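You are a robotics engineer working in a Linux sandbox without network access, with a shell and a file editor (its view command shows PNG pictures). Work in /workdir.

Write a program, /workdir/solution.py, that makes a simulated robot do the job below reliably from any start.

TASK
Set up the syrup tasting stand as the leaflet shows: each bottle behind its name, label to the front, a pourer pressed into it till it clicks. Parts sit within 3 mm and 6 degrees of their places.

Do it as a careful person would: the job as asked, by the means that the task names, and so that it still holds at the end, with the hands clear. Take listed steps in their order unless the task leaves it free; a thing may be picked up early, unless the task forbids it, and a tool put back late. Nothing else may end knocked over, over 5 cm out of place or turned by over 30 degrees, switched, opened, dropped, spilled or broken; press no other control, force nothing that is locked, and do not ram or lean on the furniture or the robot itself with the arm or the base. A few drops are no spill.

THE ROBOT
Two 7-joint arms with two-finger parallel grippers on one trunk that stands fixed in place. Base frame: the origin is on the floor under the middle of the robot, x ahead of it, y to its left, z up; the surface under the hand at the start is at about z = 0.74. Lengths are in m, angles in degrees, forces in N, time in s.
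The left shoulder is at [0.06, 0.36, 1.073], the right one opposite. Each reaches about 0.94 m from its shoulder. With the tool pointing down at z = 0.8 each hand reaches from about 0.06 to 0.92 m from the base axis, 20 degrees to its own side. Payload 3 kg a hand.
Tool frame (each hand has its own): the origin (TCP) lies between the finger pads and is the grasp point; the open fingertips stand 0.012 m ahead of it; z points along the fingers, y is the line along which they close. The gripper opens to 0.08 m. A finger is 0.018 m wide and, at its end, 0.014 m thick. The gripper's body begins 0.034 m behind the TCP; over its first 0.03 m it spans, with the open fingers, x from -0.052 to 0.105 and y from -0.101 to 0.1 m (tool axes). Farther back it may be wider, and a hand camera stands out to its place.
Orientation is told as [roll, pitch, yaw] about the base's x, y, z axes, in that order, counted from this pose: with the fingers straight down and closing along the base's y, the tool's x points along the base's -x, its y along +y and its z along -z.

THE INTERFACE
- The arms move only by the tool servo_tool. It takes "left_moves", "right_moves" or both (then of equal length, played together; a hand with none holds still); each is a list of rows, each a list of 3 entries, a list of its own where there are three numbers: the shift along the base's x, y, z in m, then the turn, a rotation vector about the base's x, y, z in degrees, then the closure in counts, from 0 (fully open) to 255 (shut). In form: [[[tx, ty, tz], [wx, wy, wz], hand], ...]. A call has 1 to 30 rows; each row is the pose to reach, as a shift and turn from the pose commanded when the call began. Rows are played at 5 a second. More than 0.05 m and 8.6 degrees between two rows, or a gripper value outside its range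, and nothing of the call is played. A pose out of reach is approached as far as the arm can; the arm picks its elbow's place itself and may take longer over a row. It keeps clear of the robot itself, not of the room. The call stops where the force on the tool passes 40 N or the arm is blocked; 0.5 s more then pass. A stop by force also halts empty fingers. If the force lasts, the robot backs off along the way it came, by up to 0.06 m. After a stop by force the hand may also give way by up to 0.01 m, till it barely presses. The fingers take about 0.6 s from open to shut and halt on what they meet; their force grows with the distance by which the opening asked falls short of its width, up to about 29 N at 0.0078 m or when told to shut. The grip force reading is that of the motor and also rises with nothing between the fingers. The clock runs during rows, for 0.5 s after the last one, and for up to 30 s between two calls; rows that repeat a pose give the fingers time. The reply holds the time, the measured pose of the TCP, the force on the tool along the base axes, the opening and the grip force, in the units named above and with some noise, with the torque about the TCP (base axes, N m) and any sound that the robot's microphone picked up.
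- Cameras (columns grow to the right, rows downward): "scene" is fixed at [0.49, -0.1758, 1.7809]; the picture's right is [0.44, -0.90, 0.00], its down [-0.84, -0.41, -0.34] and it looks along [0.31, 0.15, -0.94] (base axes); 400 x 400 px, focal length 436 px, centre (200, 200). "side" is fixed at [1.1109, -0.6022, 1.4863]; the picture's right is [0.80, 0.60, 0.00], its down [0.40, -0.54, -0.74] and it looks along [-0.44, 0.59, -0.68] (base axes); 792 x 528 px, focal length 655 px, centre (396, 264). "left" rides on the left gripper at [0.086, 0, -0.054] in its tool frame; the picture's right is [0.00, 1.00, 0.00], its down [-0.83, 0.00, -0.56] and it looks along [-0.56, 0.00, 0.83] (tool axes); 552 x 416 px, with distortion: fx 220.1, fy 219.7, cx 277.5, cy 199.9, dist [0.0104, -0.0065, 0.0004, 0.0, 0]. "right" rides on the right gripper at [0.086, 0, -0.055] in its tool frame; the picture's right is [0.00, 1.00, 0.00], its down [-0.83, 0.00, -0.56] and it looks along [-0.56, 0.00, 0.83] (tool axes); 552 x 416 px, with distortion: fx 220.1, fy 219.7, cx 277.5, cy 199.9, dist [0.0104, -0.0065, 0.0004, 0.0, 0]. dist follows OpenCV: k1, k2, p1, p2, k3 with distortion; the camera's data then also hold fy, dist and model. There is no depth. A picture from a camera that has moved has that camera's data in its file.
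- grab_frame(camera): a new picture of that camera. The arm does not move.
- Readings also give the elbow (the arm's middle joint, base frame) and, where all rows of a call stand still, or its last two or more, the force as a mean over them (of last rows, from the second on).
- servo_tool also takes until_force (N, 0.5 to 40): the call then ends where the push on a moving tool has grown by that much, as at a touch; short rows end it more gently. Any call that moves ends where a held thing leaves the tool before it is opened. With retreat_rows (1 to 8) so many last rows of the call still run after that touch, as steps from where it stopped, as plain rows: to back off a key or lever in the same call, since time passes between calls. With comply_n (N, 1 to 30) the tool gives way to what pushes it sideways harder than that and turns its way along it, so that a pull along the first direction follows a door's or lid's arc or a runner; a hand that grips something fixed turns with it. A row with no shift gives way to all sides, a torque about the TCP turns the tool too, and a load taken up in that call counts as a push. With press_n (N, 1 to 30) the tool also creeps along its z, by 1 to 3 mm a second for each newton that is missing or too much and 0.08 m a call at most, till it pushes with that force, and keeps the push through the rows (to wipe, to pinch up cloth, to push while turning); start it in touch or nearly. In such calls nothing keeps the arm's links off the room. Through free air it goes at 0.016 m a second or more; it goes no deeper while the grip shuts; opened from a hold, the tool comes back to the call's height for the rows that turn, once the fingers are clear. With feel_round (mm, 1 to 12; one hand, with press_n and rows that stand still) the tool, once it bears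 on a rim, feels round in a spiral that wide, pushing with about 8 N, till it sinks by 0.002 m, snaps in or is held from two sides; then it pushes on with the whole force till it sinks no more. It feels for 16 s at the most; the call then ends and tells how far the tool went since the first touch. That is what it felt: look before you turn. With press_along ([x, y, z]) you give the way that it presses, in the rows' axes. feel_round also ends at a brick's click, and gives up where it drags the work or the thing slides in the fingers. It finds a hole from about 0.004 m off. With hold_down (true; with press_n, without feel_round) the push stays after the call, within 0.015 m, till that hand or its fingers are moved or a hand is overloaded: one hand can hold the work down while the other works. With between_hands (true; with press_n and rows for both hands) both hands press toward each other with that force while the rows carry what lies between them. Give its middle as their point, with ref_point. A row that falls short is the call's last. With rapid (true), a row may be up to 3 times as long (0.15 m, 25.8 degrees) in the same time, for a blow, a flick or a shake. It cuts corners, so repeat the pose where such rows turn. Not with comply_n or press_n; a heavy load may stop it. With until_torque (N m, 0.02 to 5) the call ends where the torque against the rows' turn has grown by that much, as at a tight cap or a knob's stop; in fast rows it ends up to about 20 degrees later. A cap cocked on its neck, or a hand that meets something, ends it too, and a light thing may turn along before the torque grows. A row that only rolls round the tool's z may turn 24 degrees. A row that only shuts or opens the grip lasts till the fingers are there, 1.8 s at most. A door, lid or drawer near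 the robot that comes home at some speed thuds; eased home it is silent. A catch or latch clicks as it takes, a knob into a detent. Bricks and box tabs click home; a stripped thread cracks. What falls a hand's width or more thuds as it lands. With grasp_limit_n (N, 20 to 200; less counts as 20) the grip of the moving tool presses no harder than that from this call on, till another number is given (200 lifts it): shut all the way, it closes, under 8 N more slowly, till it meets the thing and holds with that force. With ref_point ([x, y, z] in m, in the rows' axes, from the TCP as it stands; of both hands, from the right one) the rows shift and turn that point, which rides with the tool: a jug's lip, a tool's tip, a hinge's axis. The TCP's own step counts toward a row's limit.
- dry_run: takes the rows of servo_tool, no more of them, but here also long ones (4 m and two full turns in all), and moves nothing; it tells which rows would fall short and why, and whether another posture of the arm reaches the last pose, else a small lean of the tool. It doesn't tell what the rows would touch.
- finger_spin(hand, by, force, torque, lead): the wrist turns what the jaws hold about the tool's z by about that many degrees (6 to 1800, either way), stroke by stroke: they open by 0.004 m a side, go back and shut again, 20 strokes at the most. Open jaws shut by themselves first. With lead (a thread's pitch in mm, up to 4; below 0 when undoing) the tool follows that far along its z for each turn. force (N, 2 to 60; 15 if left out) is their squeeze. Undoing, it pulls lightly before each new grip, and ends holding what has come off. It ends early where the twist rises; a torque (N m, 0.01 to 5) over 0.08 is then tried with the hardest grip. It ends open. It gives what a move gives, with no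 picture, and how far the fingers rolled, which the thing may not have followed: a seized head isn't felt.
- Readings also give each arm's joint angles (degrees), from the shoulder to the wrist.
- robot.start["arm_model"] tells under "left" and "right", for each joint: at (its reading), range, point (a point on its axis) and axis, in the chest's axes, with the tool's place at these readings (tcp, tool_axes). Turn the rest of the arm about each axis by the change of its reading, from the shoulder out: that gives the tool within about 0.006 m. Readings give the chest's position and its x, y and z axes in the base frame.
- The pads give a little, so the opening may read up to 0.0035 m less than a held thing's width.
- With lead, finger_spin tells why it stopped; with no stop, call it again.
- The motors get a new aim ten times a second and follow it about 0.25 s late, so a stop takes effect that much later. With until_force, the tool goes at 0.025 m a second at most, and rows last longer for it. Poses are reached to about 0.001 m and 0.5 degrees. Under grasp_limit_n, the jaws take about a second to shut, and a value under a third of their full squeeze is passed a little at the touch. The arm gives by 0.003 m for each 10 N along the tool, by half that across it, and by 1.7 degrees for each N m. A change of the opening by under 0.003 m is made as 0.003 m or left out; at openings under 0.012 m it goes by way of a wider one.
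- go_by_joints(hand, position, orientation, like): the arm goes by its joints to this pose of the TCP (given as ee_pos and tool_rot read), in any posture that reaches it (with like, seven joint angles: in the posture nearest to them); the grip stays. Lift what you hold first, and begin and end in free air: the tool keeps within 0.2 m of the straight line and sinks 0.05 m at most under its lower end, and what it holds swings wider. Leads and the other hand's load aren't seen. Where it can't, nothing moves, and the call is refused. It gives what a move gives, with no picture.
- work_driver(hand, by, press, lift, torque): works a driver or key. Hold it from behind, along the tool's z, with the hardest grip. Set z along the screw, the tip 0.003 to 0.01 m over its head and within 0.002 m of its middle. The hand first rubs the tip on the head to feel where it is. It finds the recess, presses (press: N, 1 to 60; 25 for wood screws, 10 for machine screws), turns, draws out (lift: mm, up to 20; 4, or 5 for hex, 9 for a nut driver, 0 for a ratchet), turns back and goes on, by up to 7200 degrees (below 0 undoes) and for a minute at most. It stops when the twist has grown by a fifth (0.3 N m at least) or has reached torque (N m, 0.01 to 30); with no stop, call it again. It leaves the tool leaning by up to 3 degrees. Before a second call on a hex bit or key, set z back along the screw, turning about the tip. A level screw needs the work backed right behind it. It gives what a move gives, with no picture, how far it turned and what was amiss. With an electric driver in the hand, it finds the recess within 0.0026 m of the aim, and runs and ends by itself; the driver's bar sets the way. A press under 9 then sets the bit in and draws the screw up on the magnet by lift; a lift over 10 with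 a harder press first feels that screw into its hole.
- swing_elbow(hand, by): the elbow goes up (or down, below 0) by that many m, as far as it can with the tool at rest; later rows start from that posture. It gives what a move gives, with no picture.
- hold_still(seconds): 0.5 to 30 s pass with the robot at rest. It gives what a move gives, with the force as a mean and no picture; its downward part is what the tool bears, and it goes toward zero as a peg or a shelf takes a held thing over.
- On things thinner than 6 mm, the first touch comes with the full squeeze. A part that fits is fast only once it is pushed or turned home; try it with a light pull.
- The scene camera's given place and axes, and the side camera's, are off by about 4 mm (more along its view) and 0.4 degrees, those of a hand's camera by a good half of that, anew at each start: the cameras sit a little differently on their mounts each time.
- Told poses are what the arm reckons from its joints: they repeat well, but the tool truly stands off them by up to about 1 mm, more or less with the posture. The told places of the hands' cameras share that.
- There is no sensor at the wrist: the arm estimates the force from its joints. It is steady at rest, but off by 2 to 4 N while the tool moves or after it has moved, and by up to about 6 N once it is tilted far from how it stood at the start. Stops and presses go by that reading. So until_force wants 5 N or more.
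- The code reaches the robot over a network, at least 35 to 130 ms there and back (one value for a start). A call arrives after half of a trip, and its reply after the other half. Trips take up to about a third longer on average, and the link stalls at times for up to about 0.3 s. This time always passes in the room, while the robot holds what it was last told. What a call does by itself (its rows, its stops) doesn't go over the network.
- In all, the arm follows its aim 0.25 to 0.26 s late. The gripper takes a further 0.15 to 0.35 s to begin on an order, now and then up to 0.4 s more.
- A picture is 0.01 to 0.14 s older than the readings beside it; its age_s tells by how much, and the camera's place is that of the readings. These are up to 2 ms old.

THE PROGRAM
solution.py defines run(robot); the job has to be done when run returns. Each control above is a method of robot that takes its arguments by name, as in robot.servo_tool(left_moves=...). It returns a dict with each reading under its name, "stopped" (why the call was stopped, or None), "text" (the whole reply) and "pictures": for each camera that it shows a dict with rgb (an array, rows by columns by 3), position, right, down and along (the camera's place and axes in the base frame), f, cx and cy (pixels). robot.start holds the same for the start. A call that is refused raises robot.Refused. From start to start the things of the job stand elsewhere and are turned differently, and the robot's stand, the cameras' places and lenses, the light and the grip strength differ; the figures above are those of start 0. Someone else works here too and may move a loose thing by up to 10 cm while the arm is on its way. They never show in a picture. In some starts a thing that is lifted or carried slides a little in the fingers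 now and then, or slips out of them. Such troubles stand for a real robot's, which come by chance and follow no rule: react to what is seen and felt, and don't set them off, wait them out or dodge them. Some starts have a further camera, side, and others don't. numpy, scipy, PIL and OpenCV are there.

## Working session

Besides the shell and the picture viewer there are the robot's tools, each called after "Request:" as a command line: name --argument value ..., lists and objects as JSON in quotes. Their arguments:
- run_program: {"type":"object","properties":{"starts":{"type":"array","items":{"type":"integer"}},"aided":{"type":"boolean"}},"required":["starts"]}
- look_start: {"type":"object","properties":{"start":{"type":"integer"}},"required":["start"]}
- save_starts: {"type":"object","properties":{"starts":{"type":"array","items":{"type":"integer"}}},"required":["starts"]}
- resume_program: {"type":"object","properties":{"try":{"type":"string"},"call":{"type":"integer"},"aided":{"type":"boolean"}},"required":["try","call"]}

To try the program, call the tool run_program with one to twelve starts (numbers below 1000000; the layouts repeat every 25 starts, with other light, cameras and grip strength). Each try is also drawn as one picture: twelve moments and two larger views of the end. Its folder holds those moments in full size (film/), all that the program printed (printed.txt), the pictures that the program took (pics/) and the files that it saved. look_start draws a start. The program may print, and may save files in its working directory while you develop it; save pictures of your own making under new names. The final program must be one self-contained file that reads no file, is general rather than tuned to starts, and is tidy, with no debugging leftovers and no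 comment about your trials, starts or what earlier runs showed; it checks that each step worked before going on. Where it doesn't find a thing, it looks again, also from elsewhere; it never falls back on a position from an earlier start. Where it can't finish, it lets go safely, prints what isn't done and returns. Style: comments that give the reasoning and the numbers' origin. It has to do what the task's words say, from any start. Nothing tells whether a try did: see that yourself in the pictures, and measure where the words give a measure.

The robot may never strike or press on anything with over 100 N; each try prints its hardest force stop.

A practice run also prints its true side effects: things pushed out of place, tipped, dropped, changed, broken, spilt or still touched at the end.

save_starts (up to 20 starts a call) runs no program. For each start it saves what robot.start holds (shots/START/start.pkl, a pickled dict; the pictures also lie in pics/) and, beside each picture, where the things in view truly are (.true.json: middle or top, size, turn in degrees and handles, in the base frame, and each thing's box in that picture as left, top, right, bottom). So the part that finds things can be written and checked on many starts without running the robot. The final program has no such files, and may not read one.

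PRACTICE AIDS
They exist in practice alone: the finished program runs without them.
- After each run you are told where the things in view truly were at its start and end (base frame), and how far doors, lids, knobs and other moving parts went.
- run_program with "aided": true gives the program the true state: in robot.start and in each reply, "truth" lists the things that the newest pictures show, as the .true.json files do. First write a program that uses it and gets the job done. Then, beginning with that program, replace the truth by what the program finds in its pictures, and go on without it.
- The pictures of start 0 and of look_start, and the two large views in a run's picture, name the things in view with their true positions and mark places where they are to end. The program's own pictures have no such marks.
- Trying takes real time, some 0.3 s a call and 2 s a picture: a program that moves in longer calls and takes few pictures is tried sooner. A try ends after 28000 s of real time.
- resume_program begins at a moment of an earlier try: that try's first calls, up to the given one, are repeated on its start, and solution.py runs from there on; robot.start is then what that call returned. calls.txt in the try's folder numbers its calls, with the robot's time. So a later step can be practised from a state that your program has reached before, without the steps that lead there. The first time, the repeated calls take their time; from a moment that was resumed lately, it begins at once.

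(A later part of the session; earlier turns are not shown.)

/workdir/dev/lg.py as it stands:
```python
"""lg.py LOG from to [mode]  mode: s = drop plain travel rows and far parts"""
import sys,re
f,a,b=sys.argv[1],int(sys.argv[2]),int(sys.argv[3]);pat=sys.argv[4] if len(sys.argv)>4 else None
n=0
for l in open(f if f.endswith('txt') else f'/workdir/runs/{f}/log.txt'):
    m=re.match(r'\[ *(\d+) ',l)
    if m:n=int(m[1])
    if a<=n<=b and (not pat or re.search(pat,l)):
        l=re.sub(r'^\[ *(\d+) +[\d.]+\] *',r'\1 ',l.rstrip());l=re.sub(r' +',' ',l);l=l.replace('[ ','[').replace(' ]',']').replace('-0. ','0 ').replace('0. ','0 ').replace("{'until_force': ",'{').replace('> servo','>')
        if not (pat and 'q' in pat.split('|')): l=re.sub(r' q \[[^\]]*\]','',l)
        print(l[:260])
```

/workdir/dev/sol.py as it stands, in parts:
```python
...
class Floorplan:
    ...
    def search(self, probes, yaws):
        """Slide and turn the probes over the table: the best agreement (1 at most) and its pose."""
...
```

Request:
run_program --starts '[5,7,0,10,3,4]' --aided true

```text
start 5: the program ran to its end; ended at 792 s after 433 calls; force stops 0; side effects: none; picture: runs/013_start5/film.png
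truly, at the start (base frame, m): tasting stand base middle [0.748, -0.009, 0.753], turned -95.0 degrees; lemon taster bottle middle [0.597, 0.154, 0.789], turned -74.0 degrees; rose taster bottle middle [0.762, 0.4, 0.789], turned 89.0 degrees; mint taster bottle middle [0.64, 0.25, 0.789], turned -109.0 degrees; grape taster bottle middle [0.617, 0.35, 0.789], turned -61.0 degrees; caramel taster bottle middle [0.79, 0.269, 0.789], turned -92.0 degrees; sign post middle [0.819, -0.25, 0.833], turned -72.0 degrees; sign post middle [0.841, -0.316, 0.833], turned -72.0 degrees; drip grid middle [0.591, -0.064, 0.748], turned 109.0 degrees; tasting sign middle [0.911, 0.168, 0.775], turned -91.0 degrees; syrup pourer middle [0.628, -0.272, 0.779], turned -108.0 degrees; syrup pourer middle [0.614, -0.315, 0.779], turned -108.0 degrees; syrup pourer middle [0.6, -0.357, 0.779], turned -108.0 degrees; syrup pourer middle [0.668, -0.309, 0.779], turned -108.0 degrees; syrup pourer middle [0.654, -0.352, 0.779], turned -108.0 degrees; pourer block middle [0.638, -0.323, 0.75], turned -108.0 degrees
truly, at the end (base frame, m): tasting stand base middle [0.627, -0.057, 0.753], turned -95.0 degrees; lemon taster bottle middle [0.643, 0.054, 0.802], turned -95.0 degrees; rose taster bottle middle [0.638, -0.001, 0.802], turned -95.0 degrees; mint taster bottle middle [0.633, -0.057, 0.802], turned -95.0 degrees; grape taster bottle middle [0.628, -0.113, 0.802], turned -95.0 degrees; caramel taster bottle middle [0.623, -0.168, 0.802], turned -95.0 degrees; sign post middle [0.777, 0.071, 0.763], turned -95.0 degrees; sign post middle [0.841, -0.316, 0.833], turned -72.0 degrees; drip grid middle [0.584, -0.053, 0.768], turned 85.0 degrees; tasting sign middle [0.911, 0.168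, 0.775], turned -91.0 degrees; syrup pourer middle [0.623, -0.168, 0.867], turned -96.0 degrees; syrup pourer middle [0.643, 0.054, 0.867], turned -95.0 degrees; syrup pourer middle [0.638, -0.001, 0.867], turned -95.0 degrees; syrup pourer middle [0.633, -0.057, 0.867], turned -94.0 degrees; syrup pourer middle [0.628, -0.113, 0.867], turned -95.0 degrees; sign rest middle [0.911, 0.168, 0.75], turned -91.0 degrees
Setback: the post does not go into its place.
Not done: the left post in its socket, the right post in its socket, the sign in the posts.

start 7: the program ran to its end; ended at 371 s after 194 calls; force stops 1, the hardest at 40 N; side effects: none; picture: runs/013_start7/film.png
truly, at the start (base frame, m): tasting stand base middle [0.738, -0.037, 0.753], turned -89.0 degrees; lemon taster bottle middle [0.591, 0.16, 0.789], turned -86.0 degrees; rose taster bottle middle [0.764, 0.403, 0.789], turned -72.0 degrees; mint taster bottle middle [0.648, 0.257, 0.789], turned -101.0 degrees; grape taster bottle middle [0.602, 0.324, 0.789], turned -51.0 degrees; caramel taster bottle middle [0.687, 0.17, 0.789], turned -98.0 degrees; sign post middle [0.869, -0.211, 0.833], turned -71.0 degrees; sign post middle [0.891, -0.277, 0.833], turned -71.0 degrees; drip grid middle [0.571, 0.001, 0.748], turned -91.0 degrees; tasting sign middle [0.858, 0.29, 0.775], turned -95.0 degrees; syrup pourer middle [0.589, -0.267, 0.779], turned -99.0 degrees; syrup pourer middle [0.582, -0.312, 0.779], turned -99.0 degrees; syrup pourer middle [0.575, -0.356, 0.779], turned -99.0 degrees; syrup pourer middle [0.635, -0.297, 0.779], turned -99.0 degrees; syrup pourer middle [0.628, -0.342, 0.779], turned -99.0 degrees; pourer block middle [0.607, -0.315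, 0.75], turned -99.0 degrees
truly, at the end (base frame, m): tasting stand base middle [0.64, -0.029, 0.753], turned -87.0 degrees; lemon taster bottle middle [0.591, 0.16, 0.789], turned -86.0 degrees; rose taster bottle middle [0.643, 0.028, 0.802], turned -87.0 degrees; mint taster bottle middle [0.646, -0.028, 0.802], turned -87.0 degrees; grape taster bottle middle [0.65, -0.085, 0.802], turned -87.0 degrees; caramel taster bottle middle [0.653, -0.14, 0.802], turned -87.0 degrees; sign post middle [0.869, -0.211, 0.833], turned -71.0 degrees; sign post middle [0.891, -0.277, 0.833], turned -71.0 degrees; drip grid middle [0.598, -0.031, 0.768], turned -87.0 degrees; tasting sign middle [0.858, 0.29, 0.775], turned -95.0 degrees; syrup pourer middle [0.589, -0.267, 0.779], turned -99.0 degrees; syrup pourer middle [0.582, -0.312, 0.779], turned -99.0 degrees; syrup pourer middle [0.575, -0.356, 0.779], turned -99.0 degrees; syrup pourer middle [0.635, -0.297, 0.779], turned -99.0 degrees; syrup pourer middle [0.628, -0.342, 0.779], turned -99.0 degrees; sign rest middle [0.858, 0.29, 0.75], turned -95.0 degrees
Setback: the left hand was stopped on its way.
Not done: the lemon bottle in its pocket, the rose bottle in its pocket, a pourer in the lemon bottle, a pourer in the rose bottle, a pourer in the mint bottle, a pourer in the grape bottle, a pourer in the caramel bottle, the left post in its socket, the right post in its socket, the sign in the posts.

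start 0: the program ran to its end; ended at 311 s after 182 calls; force stops 0; side effects: none; picture: runs/013_start0/film.png
truly, at the start (base frame, m): tasting stand base middle [0.83, -0.134, 0.753], turned 10.0 degrees; lemon taster bottle middle [0.673, 0.089, 0.789], turned -100.0 degrees; rose taster bottle middle [0.787, 0.375, 0.789], turned -123.0 degrees; mint taster bottle middle [0.745, 0.287, 0.789], turned -113.0 degrees; grape taster bottle middle [0.616, 0.159, 0.789], turned -56.0 degrees; caramel taster bottle middle [0.746, 0.162, 0.789], turned -106.0 degrees; sign post middle [0.84, -0.294, 0.833], turned -101.0 degrees; sign post middle [0.826, -0.363, 0.833], turned -101.0 degrees; drip grid middle [0.581, -0.063, 0.748], turned 75.0 degrees; tasting sign middle [0.816, 0.165, 0.775], turned -84.0 degrees; syrup pourer middle [0.653, -0.28, 0.779], turned -127.0 degrees; syrup pourer middle [0.626, -0.316, 0.779], turned -127.0 degrees; syrup pourer middle [0.6, -0.352, 0.779], turned -127.0 degrees; syrup pourer middle [0.68, -0.328, 0.779], turned -127.0 degrees; syrup pourer middle [0.653, -0.364, 0.779], turned -127.0 degrees; pourer block middle [0.647, -0.331, 0.75], turned -127.0 degrees
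truly, at the end (base frame, m): tasting stand base middle [0.639, -0.04, 0.753], turned -72.0 degrees; lemon taster bottle middle [0.633, 0.28, 0.789], turned -89.0 degrees; rose taster bottle middle [0.846, 0.352, 0.76], turned -114.0 degrees; mint taster bottle middle [0.644, -0.038, 0.802], turned -73.0 degrees; grape taster bottle middle [0.662, -0.092, 0.802], turned -72.0 degrees; caramel taster bottle middle [0.678, -0.145, 0.802], turned -72.0 degrees; sign post middle [0.84, -0.294, 0.833], turned -101.0 degrees; sign post middle [0.826, -0.363, 0.833], turned -101.0 degrees; drip grid middle [0.598, -0.053, 0.768], turned 108.0 degrees; tasting sign middle [0.816, 0.165, 0.775], turned -84.0 degrees; syrup pourer middle [0.653, -0.28, 0.779], turned -127.0 degrees; syrup pourer middle [0.626, -0.316, 0.779], turned -127.0 degrees; syrup pourer middle [0.6, -0.352, 0.779], turned -127.0 degrees; syrup pourer middle [0.68, -0.328, 0.779], turned -127.0 degrees; syrup pourer middle [0.653, -0.364, 0.779], turned -127.0 degrees; stand leaflet middle [1.035, 0.281, 0.873], turned -86.0 degrees
Setback: the base did not slide as it should.
Setback: the rose bottle slipped in the fingers.
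Not done: the lemon bottle in its pocket, the rose bottle in its pocket, a pourer in the lemon bottle, a pourer in the rose bottle, a pourer in the mint bottle, a pourer in the grape bottle, a pourer in the caramel bottle, the left post in its socket, the right post in its socket, the sign in the posts.

start 10: the program ran to its end; ended at 798 s after 458 calls; force stops 0; side effects: none; picture: runs/013_start10/film.png
truly, at the start (base frame, m): tasting stand base middle [0.848, -0.04, 0.753], turned -163.0 degrees; lemon taster bottle middle [0.651, 0.244, 0.789], turned -74.0 degrees; rose taster bottle middle [0.741, 0.425, 0.789], turned -101.0 degrees; mint taster bottle middle [0.777, 0.326, 0.789], turned -90.0 degrees; grape taster bottle middle [0.694, 0.316, 0.789], turned -61.0 degrees; caramel taster bottle middle [0.785, 0.203, 0.789], turned -100.0 degrees; sign post middle [0.821, -0.253, 0.833], turned -112.0 degrees; sign post middle [0.795, -0.318, 0.833], turned -112.0 degrees; drip grid middle [0.616, 0.006, 0.748], turned -103.0 degrees; tasting sign middle [0.85, 0.268, 0.775], turned -87.0 degrees; syrup pourer middle [0.66, -0.259, 0.779], turned -104.0 degrees; syrup pourer middle [0.649, -0.302, 0.779], turned -104.0 degrees; syrup pourer middle [0.639, -0.346, 0.779], turned -104.0 degrees; syrup pourer middle [0.703, -0.293, 0.779], turned -104.0 degrees; syrup pourer middle [0.692, -0.337, 0.779], turned -104.0 degrees; pourer block middle [0.674, -0.308, 0.75], turned -104.0 degrees
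truly, at the end (base frame, m): tasting stand base middle [0.614, -0.034, 0.753], turned -88.0 degrees; lemon taster bottle middle [0.617, 0.079, 0.802], turned -88.0 degrees; rose taster bottle middle [0.618, 0.022, 0.802], turned -88.0 degrees; mint taster bottle middle [0.621, -0.033, 0.802], turned -88.0 degrees; grape taster bottle middle [0.622, -0.089, 0.802], turned -88.0 degrees; caramel taster bottle middle [0.623, -0.145, 0.802], turned -88.0 degrees; sign post middle [0.668, -0.172, 0.834], turned -88.0 degrees; sign post middle [0.66, 0.108, 0.834], turned -89.0 degrees; drip grid middle [0.572, -0.035, 0.768], turned -88.0 degrees; tasting sign middle [0.664, -0.032, 0.922], turned -88.0 degrees; syrup pourer middle [0.623, -0.145, 0.867], turned -88.0 degrees; syrup pourer middle [0.622, -0.089, 0.867], turned -88.0 degrees; syrup pourer middle [0.62, -0.033, 0.867], turned -88.0 degrees; syrup pourer middle [0.618, 0.022, 0.867], turned -89.0 degrees; syrup pourer middle [0.617, 0.079, 0.867], turned -89.0 degrees; pourer block middle [0.674, -0.308, 0.75], turned -104.0 degrees
Setback: the base did not slide as it should.
Setback: the right hand was stopped on its way.
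The stand is set up.

start 3: the program ran to its end; ended at 830 s after 479 calls; force stops 0; side effects: none; picture: runs/013_start3/film.png
truly, at the start (base frame, m): tasting stand base middle [0.816, -0.087, 0.753], turned -175.0 degrees; lemon taster bottle middle [0.761, 0.102, 0.789], turned -100.0 degrees; rose taster bottle middle [0.716, 0.436, 0.789], turned -113.0 degrees; mint taster bottle middle [0.679, 0.202, 0.789], turned -96.0 degrees; grape taster bottle middle [0.671, 0.3, 0.789], turned -74.0 degrees; caramel taster bottle middle [0.773, 0.219, 0.789], turned -88.0 degrees; sign post middle [0.833, -0.265, 0.833], turned -99.0 degrees; sign post middle [0.822, -0.335, 0.833], turned -99.0 degrees; drip grid middle [0.59, 0.069, 0.748], turned -90.0 degrees; tasting sign middle [0.868, 0.308, 0.775], turned -83.0 degrees; syrup pourer middle [0.655, -0.228, 0.779], turned -95.0 degrees; syrup pourer middle [0.651, -0.273, 0.779], turned -95.0 degrees; syrup pourer middle [0.648, -0.317, 0.779], turned -95.0 degrees; syrup pourer middle [0.703, -0.255, 0.779], turned -95.0 degrees; syrup pourer middle [0.699, -0.3, 0.779], turned -95.0 degrees; pourer block middle [0.677, -0.275, 0.75], turned -95.0 degrees
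truly, at the end (base frame, m): tasting stand base middle [0.613, -0.003, 0.753], turned -91.0 degrees; lemon taster bottle middle [0.622, 0.108, 0.802], turned -91.0 degrees; rose taster bottle middle [0.62, 0.053, 0.802], turned -91.0 degrees; mint taster bottle middle [0.619, -0.004, 0.802], turned -91.0 degrees; grape taster bottle middle [0.618, -0.059, 0.802], turned -91.0 degrees; caramel taster bottle middle [0.616, -0.115, 0.802], turned -91.0 degrees; sign post middle [0.666, 0.135, 0.834], turned -91.0 degrees; sign post middle [0.66, -0.144, 0.834], turned -91.0 degrees; drip grid middle [0.571, -0.003, 0.768], turned -91.0 degrees; tasting sign middle [0.663, -0.005, 0.922], turned -91.0 degrees; syrup pourer middle [0.622, 0.108, 0.867], turned -92.0 degrees; syrup pourer middle [0.62, 0.053, 0.867], turned -91.0 degrees; syrup pourer middle [0.619, -0.004, 0.867], turned -92.0 degrees; syrup pourer middle [0.617, -0.059, 0.867], turned -90.0 degrees; syrup pourer middle [0.616, -0.115, 0.867], turned -92.0 degrees; pourer block middle [0.677, -0.273, 0.75], turned -94.0 degrees
The stand is set up.

start 4: the program ran to its end; ended at 289 s after 158 calls; force stops 0; side effects: none; picture: runs/013_start4/film.png
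truly, at the start (base frame, m): tasting stand base middle [0.721, 0.019, 0.753], turned -80.0 degrees; lemon taster bottle middle [0.675, 0.303, 0.789], turned 24.0 degrees; rose taster bottle middle [0.772, 0.47, 0.789], turned -72.0 degrees; mint taster bottle middle [0.756, 0.363, 0.789], turned -98.0 degrees; grape taster bottle middle [0.587, 0.373, 0.789], turned -61.0 degrees; caramel taster bottle middle [0.763, 0.239, 0.789], turned -78.0 degrees; sign post middle [0.826, -0.206, 0.833], turned -83.0 degrees; sign post middle [0.834, -0.276, 0.833], turned -83.0 degrees; drip grid middle [0.574, 0.046, 0.748], turned 86.0 degrees; tasting sign middle [0.922, 0.317, 0.775], turned -70.0 degrees; syrup pourer middle [0.588, -0.244, 0.779], turned -58.0 degrees; syrup pourer middle [0.612, -0.282, 0.779], turned -58.0 degrees; syrup pourer middle [0.635, -0.321, 0.779], turned -58.0 degrees; syrup pourer middle [0.643, -0.237, 0.779], turned -58.0 degrees; syrup pourer middle [0.666, -0.276, 0.779], turned -58.0 degrees; pourer block middle [0.633, -0.269, 0.75], turned -58.0 degrees
truly, at the end (base frame, m): tasting stand base middle [0.623, 0.016, 0.753], turned -87.0 degrees; lemon taster bottle middle [0.675, 0.303, 0.789], turned 24.0 degrees; rose taster bottle middle [0.742, 0.566, 0.76], turned 123.0 degrees; mint taster bottle middle [0.629, 0.016, 0.802], turned -87.0 degrees; grape taster bottle middle [0.632, -0.039, 0.802], turned -87.0 degrees; caramel taster bottle middle [0.636, -0.095, 0.802], turned -87.0 degrees; sign post middle [0.826, -0.206, 0.833], turned -83.0 degrees; sign post middle [0.834, -0.276, 0.833], turned -83.0 degrees; drip grid middle [0.579, 0.014, 0.768], turned 93.0 degrees; tasting sign middle [0.922, 0.317, 0.775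], turned -70.0 degrees; syrup pourer middle [0.588, -0.244, 0.779], turned -58.0 degrees; syrup pourer middle [0.612, -0.282, 0.779], turned -58.0 degrees; syrup pourer middle [0.635, -0.321, 0.779], turned -58.0 degrees; syrup pourer middle [0.643, -0.237, 0.779], turned -58.0 degrees; syrup pourer middle [0.666, -0.276, 0.779], turned -58.0 degrees; sign rest middle [0.922, 0.317, 0.75], turned -70.0 degrees
Setback: the rose bottle slipped in the fingers.
Not done: the lemon bottle in its pocket, the rose bottle in its pocket, a pourer in the lemon bottle, a pourer in the rose bottle, a pourer in the mint bottle, a pourer in the grape bottle, a pourer in the caramel bottle, the left post in its socket, the right post in its socket, the sign in the posts.
```

```bash
cd /workdir; for s in 0 4 7; do echo "== $s"; n=$(grep -n '! ' runs/013_start$s/log.txt | tail -1 | sed -E 's/.*\[ *([0-9]+) .*/\1/'); python3 dev/lg.py 013_start$s $((n-9)) $((n+3)) '>|take|fill|look #|jaws' | cut -c1-230; done
```

```text
== 0
168 > l 13r [786.3 374.4 871.6] [0.1 0 -123.4] F [0.9 -1.8 0.3] w79.9
169 look #28 left (786.6,374.9,871.9 y-123.4 l0.1) open 79.9
170 > l 3r [787.1 375.6 871.9] [0.1 0.1 -123.4] F [0.6 -1.3 0.4] w52.1
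171 > l 1r [787.1 375.5 872.] [0.1 0.1 -123.4] F [0.6 -1.4 0.4] w52.1
172 > l 15r {7.0} [786.9 374.9 808.6] [0.1 0.1 -123.4] F [0.6 -0.4 2.1] w52.1
173 > l 2r [786.9 375.8 809.3] [-0.4 -0.1 -123.4] F [1.1 -1.6 1.3] w52.1
174 > l 2r [787.8 375.9 809.6] [0.2 0.1 -123.4] F [0.7 -0.1 0.3] w52.1
175 > l 1r [787.8 375.9 809.5] [0.2 0.1 -123.4] F [0.9 -0.2 0.3] w38.3
176 > l 10r [787.9 375.6 872.5] [0.2 0.1 -123.4] F [0.8 -0.6 -3.5] w38.3
177 > l 8r [785.5 393.8 909.] [0.2 0.1 -108.] F [0.8 -1.4 -0.4] w0.0 stopped in row 3 (left hand): the held thing left the tool; the commanded pose is now the measured one
179 look #29 left (785.3,394.5,909.2 y-108.1 l0.2) open 0.0
180 > l 1r [785.5 394. 909.1] [0.3 0.1 -108.1] F [0.7 -1.3 -0.3] w79.5
== 4
144 > l 8r [627.8 17.5 882.5] [0 0.2 -86.9] F [-0.1 1.6 0.2] w51.6
144 fill left rose bottle G(0.0,0.0,69.0 y0.0 l0.0)w38.5 turn 0 cost 0.0
144 take left rose bottle G(0.0,0.0,69.0 y0.0 l0.0)w38.5
145 > l 14r [772.6 467.6 870.3] [-0.1 -0.2 -80.2] F [0.5 0.6 0.3] w79.7
146 look #26 left (772.9,467.8,870.5 y-80.2 l0.2) open 79.7
147 > l 3r [772.2 469.7 871.9] [0.3 0.1 -73.6] F [0 0.5 0.2] w51.6
148 > l 1r [772.2 469.8 871.9] [0.3 0.1 -73.6] F [0.1 0.7 -0.1] w51.6
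149 > l 15r {7.0} [771.9 469.6 809.] [0.3 0.1 -73.6] F [0.6 1.8 -0.2] w51.6
150 > l 2r [771.7 471.1 808.9] [-0.4 0.2 -73.6] F [0.5 1. 0.3] w51.6
151 > l 2r [771.9 469.8 809.1] [0 -0.2 -74.1] F [-0.3 0.2 0.5] w51.6
152 > l 1r [771.9 469.8 809.1] [-0.1 -0.2 -74.1] F [-0.4 0.4 0.6] w38.9
153 > l 10r [772.2 470 872.6] [0.1 -0.2 -74.1] F [0.4 1.5 -0.4] w21.1 stopped in row 10 (left hand): the held thing left the tool; the commanded pose is now the measured one
155 look #27 left (772.2,470.5,872.7 y-74.1 l0.1) open 21.1
156 > l 1r [772.2 470 872.5] [0 -0.2 -74.1] F [0.4 1.6 -0.3] w79.9
== 7
180 look #31 left (647.5,29.3,856.2 y-88.6 l0.2) open 38.4
180 fit 1v #31: jaws d[-2.5 0 4.2][0 1.1 -0.5] n97 s0.86 E[0.4 -1.1 -1.6] 0.9 t1
180 fit 1v #31: jaws d[0 0 0.1][0 0 0.] n88 s0.66 E[0.4 1.1 2.5] 0.4 t1
181 > l 6r {7.0} [644.8 27.9 840.] [0 0 -86.8] F [1.2 -0.8 0.2] w38.4
182 > l 2r [644.8 27.8 839.8] [0 0 -87.3] F [1.3 -0.5 0.6] w38.4
183 > l 2r [644.3 29.1 839.9] [0 0 -86.8] F [1.4 -0.8 -0.2] w38.4
184 > l 14r {7.0} [644.8 29. 825.3] [0.1 0 -86.8] F [1.9 -0.6 3.3] w38.4 stopped in row 13 (left hand): the force on the tool changed by as much as was asked; the commanded pose now lies on the row's line, as far along as the tool
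185 > l 10r {'press_n': 12, 'press_along': [0, 0, -1], 'feel_round': 3} [641.7 29.1 825.8] [2.2 0.3 -88.3] F [6.2 -0.6 7.1] w38.4
186 > l 2r [641.4 29.3 825.8] [2.2 0.4 -87.5] F [6.3 -0.3 4.4] w38.4
187 > l 2r [641.3 29.3 825.8] [2.3 0.4 -87.4] F [7. -0.6 2.4] w38.4
188 > l 6r [638.8 29.3 855.1] [1.5 0.3 -87.7] F [0.3 -1.6 -2.8] w38.4
189 > l 3r [641.5 27.4 855.] [-0.7 -0.1 -87.4] F [0 -1.6 -0.7] w38.4
191 look #32 left (641.5,28.0,855.0 y-87.3 l0.5) open 38.4
192 > l 1r [642.2 27.9 854.8] [-0.6 -0.1 -87.4] F [1.6 -2.6 1.3] w80.2
```

```bash
cd /workdir; n=$(grep -n 'fill.*post' runs/013_start5/log.txt | head -1 | sed -E 's/.*\[ *([0-9]+) .*/\1/'); python3 dev/lg.py 013_start5 $n $((n+32)) '>|take|fill|look #|jaws|TEXT' | cut -c1-250; grep -m2 TEXT runs/013_start3/log.txt | cut -c1-600
```

```text
351 look #49 left (532.3,-26.4,1100.3 y-20.1 l0.3) open 80.0
351 fill right post G(0.0,0.0,152.0 y90.0 l0.0)w17.5 turn 0 cost 0.0
351 take right post G(0.0,0.0,152.0 y90.0 l0.0)w17.5
352 > l 17r [531. 560.6 1050.3] [-0.2 -0.1 -0.1] F [-0.4 -1.4 0.1] w80.0
353 > swing l 0r {'by': 0.2} [531.1 560.3 1050.3] [-0.1 -0.1 -0.1] F [-0.4 -1.5 0.] w80.0
354 > r 13r [819.8 -249.5 953.4] [-0.1 0.5 18.7] F [0.4 0.7 -0.7] w79.4
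355 look #50 right (819.6,-249.8,953.2 y18.7 l0.5) open 79.4
356 > r 3r [820.3 -250 955.4] [0.1 -0.2 18.2] F [0.3 1.2 -0.6] w32.0
357 > r 1r [820.3 -250 955.5] [0.1 -0.2 18.2] F [0.3 1.1 -0.8] w32.0
358 > r 14r {7.0} [820 -250.1 898.5] [0.1 -0.1 18.2] F [-1. 0.4 0.8] w32.0
359 > r 2r [819.9 -249.4 897.4] [-0.2 0 18.5] F [-1.1 0.7 -0.2] w32.0
360 > r 2r [820.2 -249.5 898.5] [-0.2 0 18.5] F [-0.8 0.3 0.] w32.0
361 > r 1r [820.1 -249.5 898.5] [-0.2 0 18.5] F [-1.1 0.6 -0.2] w17.9
362 > r 10r [819.6 -250.1 955.4] [-0.2 0 18.5] F [0.5 0.4 -1.7] w17.9
363 > r 5r [785.1 -244.9 1035.2] [0.2 0.3 8.6] F [2.2 1. -1.] w17.9
364 > r 10r [710.3 54.4 1035.1] [0.3 -0.1 18.4] F [0.4 0.1 0.] w17.9
365 > r 6r [683.2 82.5 941.1] [0.1 -0.1 -4.8] F [-0.1 1.1 -0.8] w17.9
366 look #51 right (683.3,82.4,941.3 y-4.9 l0.2) open 17.9
366 fit 1v #51: jaws d[-1. 0 -0.1][0 0.1 -0.] n146 s0.88 E[0.9 -0.4 0.4] 0.2 t0
366 fit 1v #51: jaws d[-0.1 0 -0.2][0 0 0.] n146 s0.87 E[0.3 -0.4 0.5] 0.1 t0
367 > r 6r {7.0} [682.4 79.1 922.1] [0.1 0.4 -4.8] F [-0.1 1. -0.2] w17.9
368 > r 2r [683.5 80.1 922.1] [0 -0.1 -4.8] F [0.2 2. -0.1] w17.9
369 > r 2r [682.1 79.5 922.] [0.1 -0.1 -4.8] F [0.7 2.3 -0.4] w17.9
370 > r 18r {7.0} [682.5 79.7 918.5] [0 -0.1 -4.8] F [0.9 1.6 0.5] w17.9 stopped in row 7 (right hand): the force on the tool changed by as much as was asked; the commanded pose now lies on the row's line, as far along as the tool got
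371 > r 10r {'press_n': 12, 'press_along': [0, 0, -1], 'feel_round': 3} [685. 80 918.] [-0.2 0.4 -5.7] F [-0.4 1.2 7.5] w17.9
371 TEXT right joints allow a turn about the tool's z of: [90.0, -260.0] | the right tool went since the first touch: [0.0024, 0.0005, -0.0005]
372 > r 2r [684.7 79.9 918.] [-0.1 0.2 -4.7] F [0.5 1.1 4.] w17.9
373 > r 2r [684.8 79.9 918.] [-0.1 0.1 -4.7] F [0.6 1.2 4.3] w17.9
374 > r 2r [684.7 79.8 918.] [-0.1 0.1 -4.7] F [1. 1.3 2.6] w17.9
375 > r 5r [685.3 80.2 939.6] [-0.2 -0.1 -4.7] F [1. 1.5 -1.1] w17.9
376 > r 3r [683.8 80.1 940.1] [-0.2 -0.1 -4.7] F [1.4 1.2 -1.1] w17.9
377 look #52 right (684.1,80.0,940.1 y-4.7 l0.2) open 17.9
377 fit 1v #52: jaws d[-0.9 0 -0.4][0.1 1.6 -0.1] n145 s0.83 E[1. -0.1 -0.2] 0.4 t1
377 fit 1v #52: jaws d[0 0 -0.2][0 0 -0.] n146 s0.83 E[1.9 -0.1 -0.4] 0.3 t1
378 > r 6r {7.0} [683.1 79.1 921.8] [0.1 0.1 -5.] F [-0.4 -0.1 -0.4] w17.9
379 > r 2r [683.1 79.1 921.6] [0.1 0.1 -5.1] F [-0.3 0.2 -0.3] w17.9
380 > r 2r [683.3 80.1 922.3] [0.1 0.2 -4.6] F [0.3 -0.2 -0.3] w17.9
381 > r 18r {7.0} [683.7 80.5 918.] [0.1 0.1 -4.5] F [1.3 -0.1 0.6] w17.9 stopped in row 7 (right hand): the force on the tool changed by as much as was asked; the commanded pose now lies on the row's line, as far along as the tool got
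382 > r 10r {'press_n': 12, 'press_along': [0, 0, -1], 'feel_round': 3} [686.2 81. 917.5] [-0.1 0.5 -5.6] F [-0.5 0.5 5.8] w17.9
382 TEXT right joints allow a turn about the tool's z of: [90.0, -260.0] | the right tool went since the first touch: [0.002, 0.0006, -0.0005]
383 > r 2r [686.1 80.8 917.5] [0 0.3 -4.5] F [-0.3 0.5 4.3] w17.9
[  24   52.7]        TEXT right hand out of reach, approached as far as the arm can: row 1
[  43   81.0]        TEXT right joints allow a turn about the tool's z of: [110.0, -250.0] | the right tool went since the first touch: [0.0009, -0.0031, -0.0062] | stopped in row 10 (right hand): it sank and bears again, or is held from two sides; the commanded pose is now the measured one
```

```bash
cd /workdir; python3 - <<'E'
import re
n=0;k=''
for l in open('runs/013_start5/log.txt'):
    m=re.search(r'fit (\d+v #\d+)',l)
    if m:k=m[1]
    if re.search(r'(^ +|: )base d',l): print(k,re.sub(r' +',' ',l[l.index('base d'):]).strip())
E
python3 dev/rv.py v/a.png 2 1.3 013_start5 49 51
```

```text
10v #10 base d[ 1.9 -0.9 -0. ][0. 0. 1.] n5765 s0.45 E[0.9 2.2 0.7] 0.0 t0
10v #10 base d[-1.9 0.8 -0. ][-0. -0. 1.1] n5745 s0.28 E[1. 2.2 0.7] -179.9 t0
10v #10 base d[ 1.9 -0.6 -0. ][ 0. 0. -0.] n5782 s0.80 E[0.1 0.4 0.7] 0.0 t0
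10v #10 base d[ 1.1 -1.7 -0. ][0. 0. 1.] n5784 s0.83 E[0.2 0.1 0.7] 0.0 t0
10v #10 base d[-1. 1.5 0. ][-0. -0. 1.] n5755 s0.43 E[0.4 0.2 0.8] -180.0 t0
10v #10 base d[ 0.2 -0.1 -0. ][ 0. 0. -0.] n5784 s0.84 E[ 0.1 -0.1 0.7] 0.0 t0
1v #11 base d[-0.4 -1.6 -0. ][0. 0. 0.1] n361 s0.77 E[-1.5 0.5 0.7] 0.1 t0
1v #12 base d[-0.1 0.3 -0. ][0. 0. 0.5] n337 s0.51 E[-1.2 0.5 0.7] 0.5 t0
1v #13 base d[0.1 1.9 0. ][ 0. -0. -0.8] n150 s0.71 E[0.7 0.2 0.7] -0.3 t0
1v #14 base d[-0.6 -1.2 -0. ][-0. -0. 0.3] n187 s0.77 E[-0.4 0.9 0.7] 0.0 t0
1v #15 base d[ 0.9 0. -0. ][0. 0. 0.1] n1036 s0.89 E[-0.4 0. 0.7] 0.1 t0
1v #16 base d[-0.4 -0.4 -0. ][0. 0. 0.] n1042 s0.87 E[-0.8 0.4 0.7] 0.1 t0
2v #16 base d[ 0.3 0.3 -0. ][-0. 0. 0.] n2122 s0.89 E[-0.6 0.1 0.7] 0.1 t0
1v #17 base d[ 0.9 0.8 -0. ][ 0. 0. -0.1] n1022 s0.81 E[ 0.2 -0.9 0.7] -0.0 t0
1v #18 base d[-0. 0.1 -0. ][0. 0. 0.1] n811 s0.80 E[ 0.3 -0.9 0.7] 0.1 t0
1v #19 base d[-0.2 -1. -0. ][ 0. 0. -0.1] n1006 s0.90 E[-0.3 0.5 0.7] 0.1 t0
1v #20 base d[-0.7 0. -0. ][0. 0. 0.1] n1048 s0.87 E[-0.2 1.2 0.7] 0.2 t0
2v #20 base d[ 0.4 0.2 -0. ][-0. -0. -0.] n2130 s0.89 E[0. 0.8 0.7] 0.1 t0
1v #21 base d[-0.2 0.2 -0. ][0. 0. 0.1] n969 s0.92 E[0.3 1. 0.7] 0.2 t0
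1v #22 base d[ 0.6 0.1 -0. ][ 0. -0. -0.] n352 s0.89 E[0.3 0.4 0.7] 0.2 t0
1v #24 base d[-0.4 -0.1 -0. ][ 0. -0. 0.] n543 s0.90 E[0.3 0.8 0.7] 0.2 t0
1v #25 base d[-0.1 -0.4 0. ][ 0. 0. -0.1] n586 s0.81 E[-0.1 0.9 0.7] 0.1 t0
1v #26 base d[ 1.3 0. -0. ][ 0. -0. 0.1] n655 s0.89 E[-0.2 -0.4 0.7] 0.1 t0
1v #27 base d[-1.1 0.8 -0. ][ 0. -0. 0.2] n100 s0.93 E[0.7 0.6 0.7] 0.3 t0
1v #28 base d[ 0.8 -0.6 -0. ][ 0. 0. -0.2] n662 s0.88 E[ 0. -0.2 0.7] 0.1 t0
1v #29 base d[ 1.2 -5.2 0. ][-0. 0. -2.3] n164 s0.35 E[-5.3 -1. 0.7] -2.2 t0
1v #29 base d[ 1.7 -6. 0. ][-0. 0. -2.5] n164 s0.34 E[-6.1 -1.4 0.7] -2.4 t0
1v #29 base d[-10.2 -6.2 0. ][-0. 0. -2.5] n164 s0.35 E[-6.3 -1.5 0.7] -2.4 t0
1v #29 base d[13.7 -6. 0. ][-0. 0. -2.5] n164 s0.34 E[-6.1 -1.3 0.7] -2.4 t0
1v #29 base d[-1.2 -3.6 -0. ][-0. -0. 1.] n176 s0.19 E[8.5 0.2 0.7] 1.1 t0
1v #29 base d[-2.3 3.2 -0. ][-0. -0. 0.2] n158 s0.49 E[-8.5 2.8 0.7] 0.3 t0
1v #30 base d[-1.3 -0. -0. ][0. 0. 0.] n563 s0.76 E[0.1 1.1 0.7] 0.1 t0
1v #31 base d[ 0.5 0. -0. ][0. 0. 0.1] n1305 s0.83 E[0.1 0.6 0.7] 0.2 t0
1v #32 base d[ 0.2 -0.2 -0. ][ 0. 0. -0.] n1286 s0.77 E[-0.1 0.4 0.7] 0.1 t0
2v #32 base d[-0.2 0.3 0. ][-0. 0. 0.] n2576 s0.81 E[0.1 0.5 0.7] 0.2 t0
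1v #33 base d[ 0.1 0.7 -0. ][ 0. 0. -0.1] n195 s0.87 E[0.8 0.4 0.7] 0.1 t0
1v #34 base d[-0.1 0.3 0. ][-0. 0. -0.2] n130 s0.70 E[1.1 0.5 0.7] -0.1 t0
1v #35 base d[-0. -0.7 -0. ][0. 0. 0.2] n1069 s0.72 E[0.5 0.5 0.7] 0.1 t0
1v #36 base d[-1.1 0.9 -0. ][-0. 0. 0.1] n105 s0.70 E[1.4 1.6 0.7] 0.1 t0
1v #37 base d[ 0.6 -0.2 0. ][ 0. -0. -0.] n78 s0.76 E[1.2 1. 0.7] 0.1 t0
1v #38 base d[ 0.7 -0.6 -0. ][0. 0. 0.] n1193 s0.75 E[0.5 0.4 0.7] 0.1 t0
1v #39 base d[-0.6 0.5 -0. ][-0. -0. 0.] n251 s0.75 E[1.1 0.9 0.7] 0.2 t0
1v #40 base d[ 0.8 0.5 -0. ][0. 0. 0.] n195 s0.62 E[1.5 0.1 0.7] 0.2 t0
1v #41 base d[ 0. -0.1 0. ][-0. 0. -0.1] n809 s0.63 E[1.4 0.1 0.7] 0.2 t0
1v #42 base d[-1.1 -0.7 0. ][ 0. -0. -0.] n79 s0.71 E[0.8 1.3 0.7] 0.1 t0
1v #43 base d[0.5 1.5 0. ][ 0. 0. -0.8] n46 s0.87 E[2.2 0.7 0.7] -0.7 t0
1v #44 base d[ 0.5 -1.6 -0. ][0. 0. 0.9] n1129 s0.74 E[0.6 0.4 0.7] 0.2 t0
1v #45 base d[ 0.5 -0.8 -0. ][ 0. -0. -0.1] n596 s0.81 E[-0.2 -0. 0.7] 0.1 t0
1v #46 base d[-0.1 0.6 0. ][-0. 0. -0.1] n450 s0.84 E[0.4 0. 0.7] 0.0 t0
1v #47 base d[-0.4 -0.3 0. ][-0. 0. 0.1] n1163 s0.79 E[0.1 0.4 0.7] 0.1 t0
1v #48 base d[-0.3 0.2 -0. ][ 0. -0. 0.] n1184 s0.82 E[0.3 0.6 0.7] 0.1 t0
1v #49 base d[-0. -0.1 -0. ][0. 0. 0.1] n1337 s0.80 E[0.3 0.7 0.7] 0.2 t0
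2v #49 base d[-0.1 0.2 0. ][-0. -0. -0.] n2493 s0.83 E[0.4 0.8 0.7] 0.1 t0
1v #50 base d[ 1. 0.4 -0. ][-0. 0. -0.3] n94 s0.39 E[ 0.7 -0.3 0.7] -0.1 t0
1v #50 base d[ 1.1 0.4 -0. ][-0. 0. -0.3] n94 s0.41 E[ 0.7 -0.4 0.7] -0.1 t0
1v #50 base d[-5.2 0.3 -0. ][-0. 0. -0.2] n89 s0.43 E[ 0.1 -6. 0.7] -0.1 t0
1v #50 base d[-2.5 0. -0. ][-0. 0. -0.1] n89 s0.35 E[ 1.7 15.2 0.7] 0.0 t0
1v #50 base d[ 1.8 -0.3 0. ][-0. -0. 1.] n121 s0.05 E[11.9 -2.1 0.7] 1.1 t0
1v #50 base d[-2.8 5.2 0. ][ 0. -0. 0.] n69 s0.90 E[-6.1 4.1 0.7] 0.2 t0
1v #51 base d[ 2.9 0.5 -0. ][0. 0. 0.] n909 s0.46 E[-5.9 1.2 0.7] 0.2 t0
1v #52 base d[-0.1 0.2 -0. ][ 0. 0. -0.1] n929 s0.47 E[-5.7 1.3 0.7] 0.1 t0
1v #53 base d[ 0.1 -0.3 -0. ][ 0. 0. -0.1] n865 s0.42 E[-6. 1.1 0.7] 0.1 t0
1v #53 base d[ 0.9 0.7 -0. ][ 0. 0. -1.1] n923 s0.38 E[-5.1 0.3 0.7] -1.0 t0
1v #53 base d[-1.9 -0.3 -0. ][ 0. 0. -0.] n813 s0.34 E[-6.8 -8.8 0.7] 0.1 t0
1v #53 base d[ 2.6 0.3 -0. ][ 0. 0. -0.7] n981 s0.30 E[-4.6 10.6 0.7] -0.6 t0
1v #53 base d[ 0.1 -5. -0. ][ 0. 0. -0.] n956 s0.74 E[1.3 0.6 0.7] 0.1 t0
1v #53 base d[0.2 1.6 0. ][-0. -0. 0.2] n663 s0.14 E[-16. 2. 0.7] 0.4 t0
1v #54 base d[ 0.1 -0.1 -0. ][ 0. 0. -0.] n902 s0.83 E[1.2 0.5 0.7] 0.1 t0
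1v #55 base d[-0.2 0.4 -0. ][0. 0. 0.1] n927 s0.80 E[1.5 0.6 0.7] 0.2 t0
1v #56 base d[-0. -0.5 -0. ][0. 0. 0.] n928 s0.83 E[1.1 0.7 0.7] 0.2 t0
```

View /workdir/v/a.png

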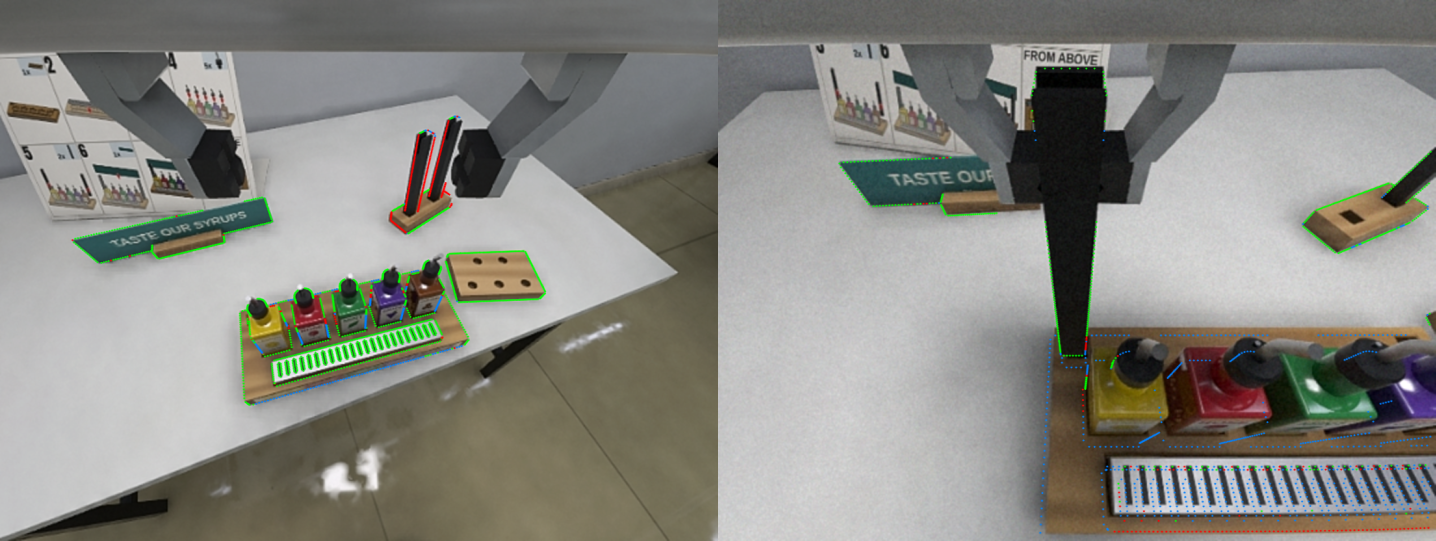

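```bash
cd /workdir; for s in 0 10; do echo "== $s"; n=$(grep -n 'slide_base' runs/013_start$s/log.txt | head -1 | sed -E 's/.*\[ *([0-9]+) .*/\1/'); python3 dev/lg.py 013_start$s 0 140 '\{.until_force.: 15|take.*base|! ' | cut -c1-150 | head -24; done; grep -B3 -m1 "! the right hand was stopped" runs/013_start10/log.txt | sed 's/  */ /g' | cut -c1-300; python3 dev/lg.py 013_start7 188 191 '.' | cut -c1-200 | head -8; grep -h "swing" runs/013_start3/log.txt | sed 's/  */ /g' | head -8 | cut -c1-200;  grep -h -B1 "swing" runs/013_start3/log.txt | grep servo | sed 's/  */ /g' | head -8 | cut -c1-200
```

```text
== 0
73 take right base G(-28.0,6.0,28.0 y90.0 l0.0)w15
84 > r 6r {15} [789.5 -119.7 768.8] [0.3 -0.3 93.6] F [0.5 -0.7 -5.] w14.9
85 > r 7r {15} [766.1 -116.4 769.6] [0.4 -0.4 87.5] F [1. 0.1 -6.2] w14.9
86 > r 7r {15} [742.8 -116.1 770.] [0.3 -0.4 87.5] F [2. 1.5 -3.8] w14.9
87 > r 8r {15} [719.2 -101.4 770.1] [0.3 -0.1 81.7] F [0 -1.9 -3.5] w14.9
88 > r 10r {15} [698. -71.8 770.1] [0 -0.4 69.7] F [2.7 -0.8 -3.4] w14.9
89 > r 8r {15} [677.7 -55.7 770.3] [0.1 -0.2 57.9] F [0.7 -2.2 -3.1] w14.9
90 > r 7r {15} [658.2 -50.9 770.3] [0.1 -0.2 46.4] F [2. -0.3 -2.8] w14.9
91 > r 7r {15} [651.4 -36.3 770.9] [0.1 -0.2 34.3] F [2.7 -1.1 -2.6] w14.9
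92 > r 8r {15} [645.7 -12. 771.1] [0.1 -0.4 22.2] F [0.4 -2.3 -1.6] w14.9
93 > r 7r {15} [639.7 -11. 771.1] [0.4 -0.5 10.5] F [1.5 0.3 -0.3] w17.2
106 ! the base did not slide as it should
106 ! the base did not slide as it should
== 10
52 take right base G(84.0,6.0,28.0 y-90.0 l0.0)w15
63 > r 6r {15} [758. -81.2 768.9] [-0.1 0 107.1] F [0.4 -0.2 -6.4] w15.0
64 > r 7r {15} [734.1 -82.1 769.4] [-0.1 0 106.6] F [0.6 -2.7 -4.9] w15.0
65 > r 7r {15} [710.5 -81.4 769.9] [-0.1 0 106.5] F [0.5 -2.6 -0.4] w15.0
66 > r 7r {15} [685.8 -81. 770.1] [-0.1 0 106.6] F [1.4 -3. -4.8] w15.0
67 > r 7r {15} [666.1 -89.9 770.3] [0 0.3 112.1] F [2.2 -3.2 -2.8] w15.0
68 > r 7r {15} [651.3 -92.5 770.4] [-0.2 0.2 124.1] F [1.9 -3.1 -1.5] w16.8
69 > r 7r {15} [639.2 -81.5 770.3] [0.1 0.3 135.8] F [0 -4.1 -1.5] w19.8
81 ! the base did not slide as it should
81 ! the base did not slide as it should
87 take left base G(28.0,6.0,28.0 y90.0 l0.0)w15
99 > l 7r {15} [680.5 -46. 769.] [-0.1 -0.1 -46.] F [-1.3 -1.2 -4.9] w15.0
100 > l 7r {15} [674. -48.8 769.2] [-0.1 -0.2 -34.2] F [-0.1 -0.6 -4.8] w15.0
101 > l 7r {15} [656.1 -50.3 769.5] [0 -0.1 -22.2] F [0.6 -0.5 -6.1] w15.0
102 > l 7r {15} [637.5 -51.2 770.] [-0.1 -0.3 -10.3] F [0.2 1.8 -2.4] w15.0
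103 > l 7r {15} [619.3 -61.8 770.2] [-0.1 -0.1 1.7] F [1.3 0.8 -3.4] w15.0
[ 337 567.7] fill right pourer G(0.0,0.0,41.5 y90.0 l0.0)w6 turn 0 cost 0.0
[ 337 567.7] take right pourer G(0.0,0.0,41.5 y90.0 l0.0)w6
[ 338 569.9] > servo r 8r [ 668.3 -204.7 931.6] [-0.1 0.5 -9.9] F [-0.8 -2.9 -1.1] w80.1 q [ 21 23 -7 108 4 49 22] 
[ 338 569.9] ! the right hand was stopped on its way
188 > l 6r [638.8 29.3 855.1] [1.5 0.3 -87.7] F [0.3 -1.6 -2.8] w38.4
189 > l 3r [641.5 27.4 855.] [-0.7 -0.1 -87.4] F [0 -1.6 -0.7] w38.4
189 ! the left hand was stopped on its way
189 ! the left hand was stopped on its way
189 ! the left hand was stopped on its way
191 look #32 left (641.5,28.0,855.0 y-87.3 l0.5) open 38.4
[ 24 52.7] > swing r 0r {'by': 0.2} [589.7 38.2 866.4] [ 0.2 -9.9 90.6] F [1.5 1.8 1.7] w80.0 q [ 24 33 12 106 3 36 -59] 
[ 142 260.0] > swing l 0r {'by': 0.2} [621.6 107.7 857.2] [ -0.2 0.2 -90.9] F [ 1.5 0.3 -1.3] w38.2 q [ 20 28 4 113 -3 39 -64] 
[ 236 412.1] > swing l 0r {'by': 0.2} [ 579.9 -2.8 1005.4] [ 0.2 0.2 179.9] F [ 1. -0.8 0.1] w52.2 q [ 15 19 22 104 -8 58 -140] 
[ 279 485.8] > swing r 0r {'by': 0.2} [ 651.1 -272.9 843.2] [-0.3 0.1 -4.8] F [0.5 0.9 2.1] w79.3 q [ 28 29 -19 116 15 37 3] 
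[ 307 526.1] > swing r 0r {'by': 0.2} [ 647.5 -317.2 843.3] [-0.2 -0.2 -4.6] F [0.5 0.9 4.7] w80.0 q [ 24 28 -19 119 15 36 -1] 
[ 391 663.1] > swing l 0r {'by': 0.2} [ 460.5 -118.2 1063.3] [ 0. -19.8 40.1] F [ 0.7 -3.3 1.5] w80.0 q [ 81 16 -28 102 -13 66 99] 
[ 395 670.5] > swing l 0r {'by': 0.2} [ 530.6 559.7 1050.5] [-0.2 -0.1 0. ] F [ 0.8 -0.2 0.5] w80.0 q [ 49 -14 -69 127 -15 59 -12] 
[ 441 753.5] > swing l 0r {'by': 0.2} [563.5 -2.5 982.6] [ -0.1 0.1 180. ] F [ 0.5 -1.9 -0.4] w80.0 q [ 75 23 -43 108 19 56 -157] 
[ 23 51.6] > servo r 7r [589.5 37.9 867. ] [ 0.2 -9.9 90.7] F [2. 1.1 2. ] w80.0 q [ 13 35 24 106 -9 37 -51] 
[ 141 258.7] > servo l 4r [621.6 108.2 857. ] [ -0.2 0.1 -90.8] F [ 0.7 -0.1 -0.8] w38.2 q [ 3 30 22 112 -17 40 -56] 
[ 235 410.8] > servo l 14r [ 579.8 -2.3 1005.3] [ 0.2 0.2 179.9] F [ 0.6 -1.6 0.3] w52.2 q [ 1 22 37 104 -15 59 -135] 
[ 278 484.9] > servo r 3r [ 651. -272.9 843.1] [-0.3 0.1 -4.8] F [0.7 0.9 2.1] w79.3 q [ 28 29 -19 116 15 37 3] 
[ 306 525.2] > servo r 3r [ 647.6 -317.2 843.2] [-0.2 -0.2 -4.6] F [0.7 0.8 4.6] w80.0 q [ 24 28 -19 119 15 36 -1] 
[ 390 661.9] > servo l 13r [ 460.4 -118.3 1063.2] [ 0.1 -19.8 40.2] F [ 1.3 -1.2 0.1] w80.0 q [ 95 20 -45 102 -7 65 95] 
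[ 394 669.2] > servo l 20r [ 529.6 559.9 1050.2] [-0.2 -0.1 0. ] F [ 1.8 -0.4 -0.3] w80.0 q [ 64 -35 -78 125 -37 68 4] 
[ 440 752.5] > servo l 5r [563.3 -2.3 982.6] [ -0.1 0.1 180. ] F [ 0.8 -1.1 0. ] w80.0 q [ 80 26 -50 108 23 57 -159] 
```

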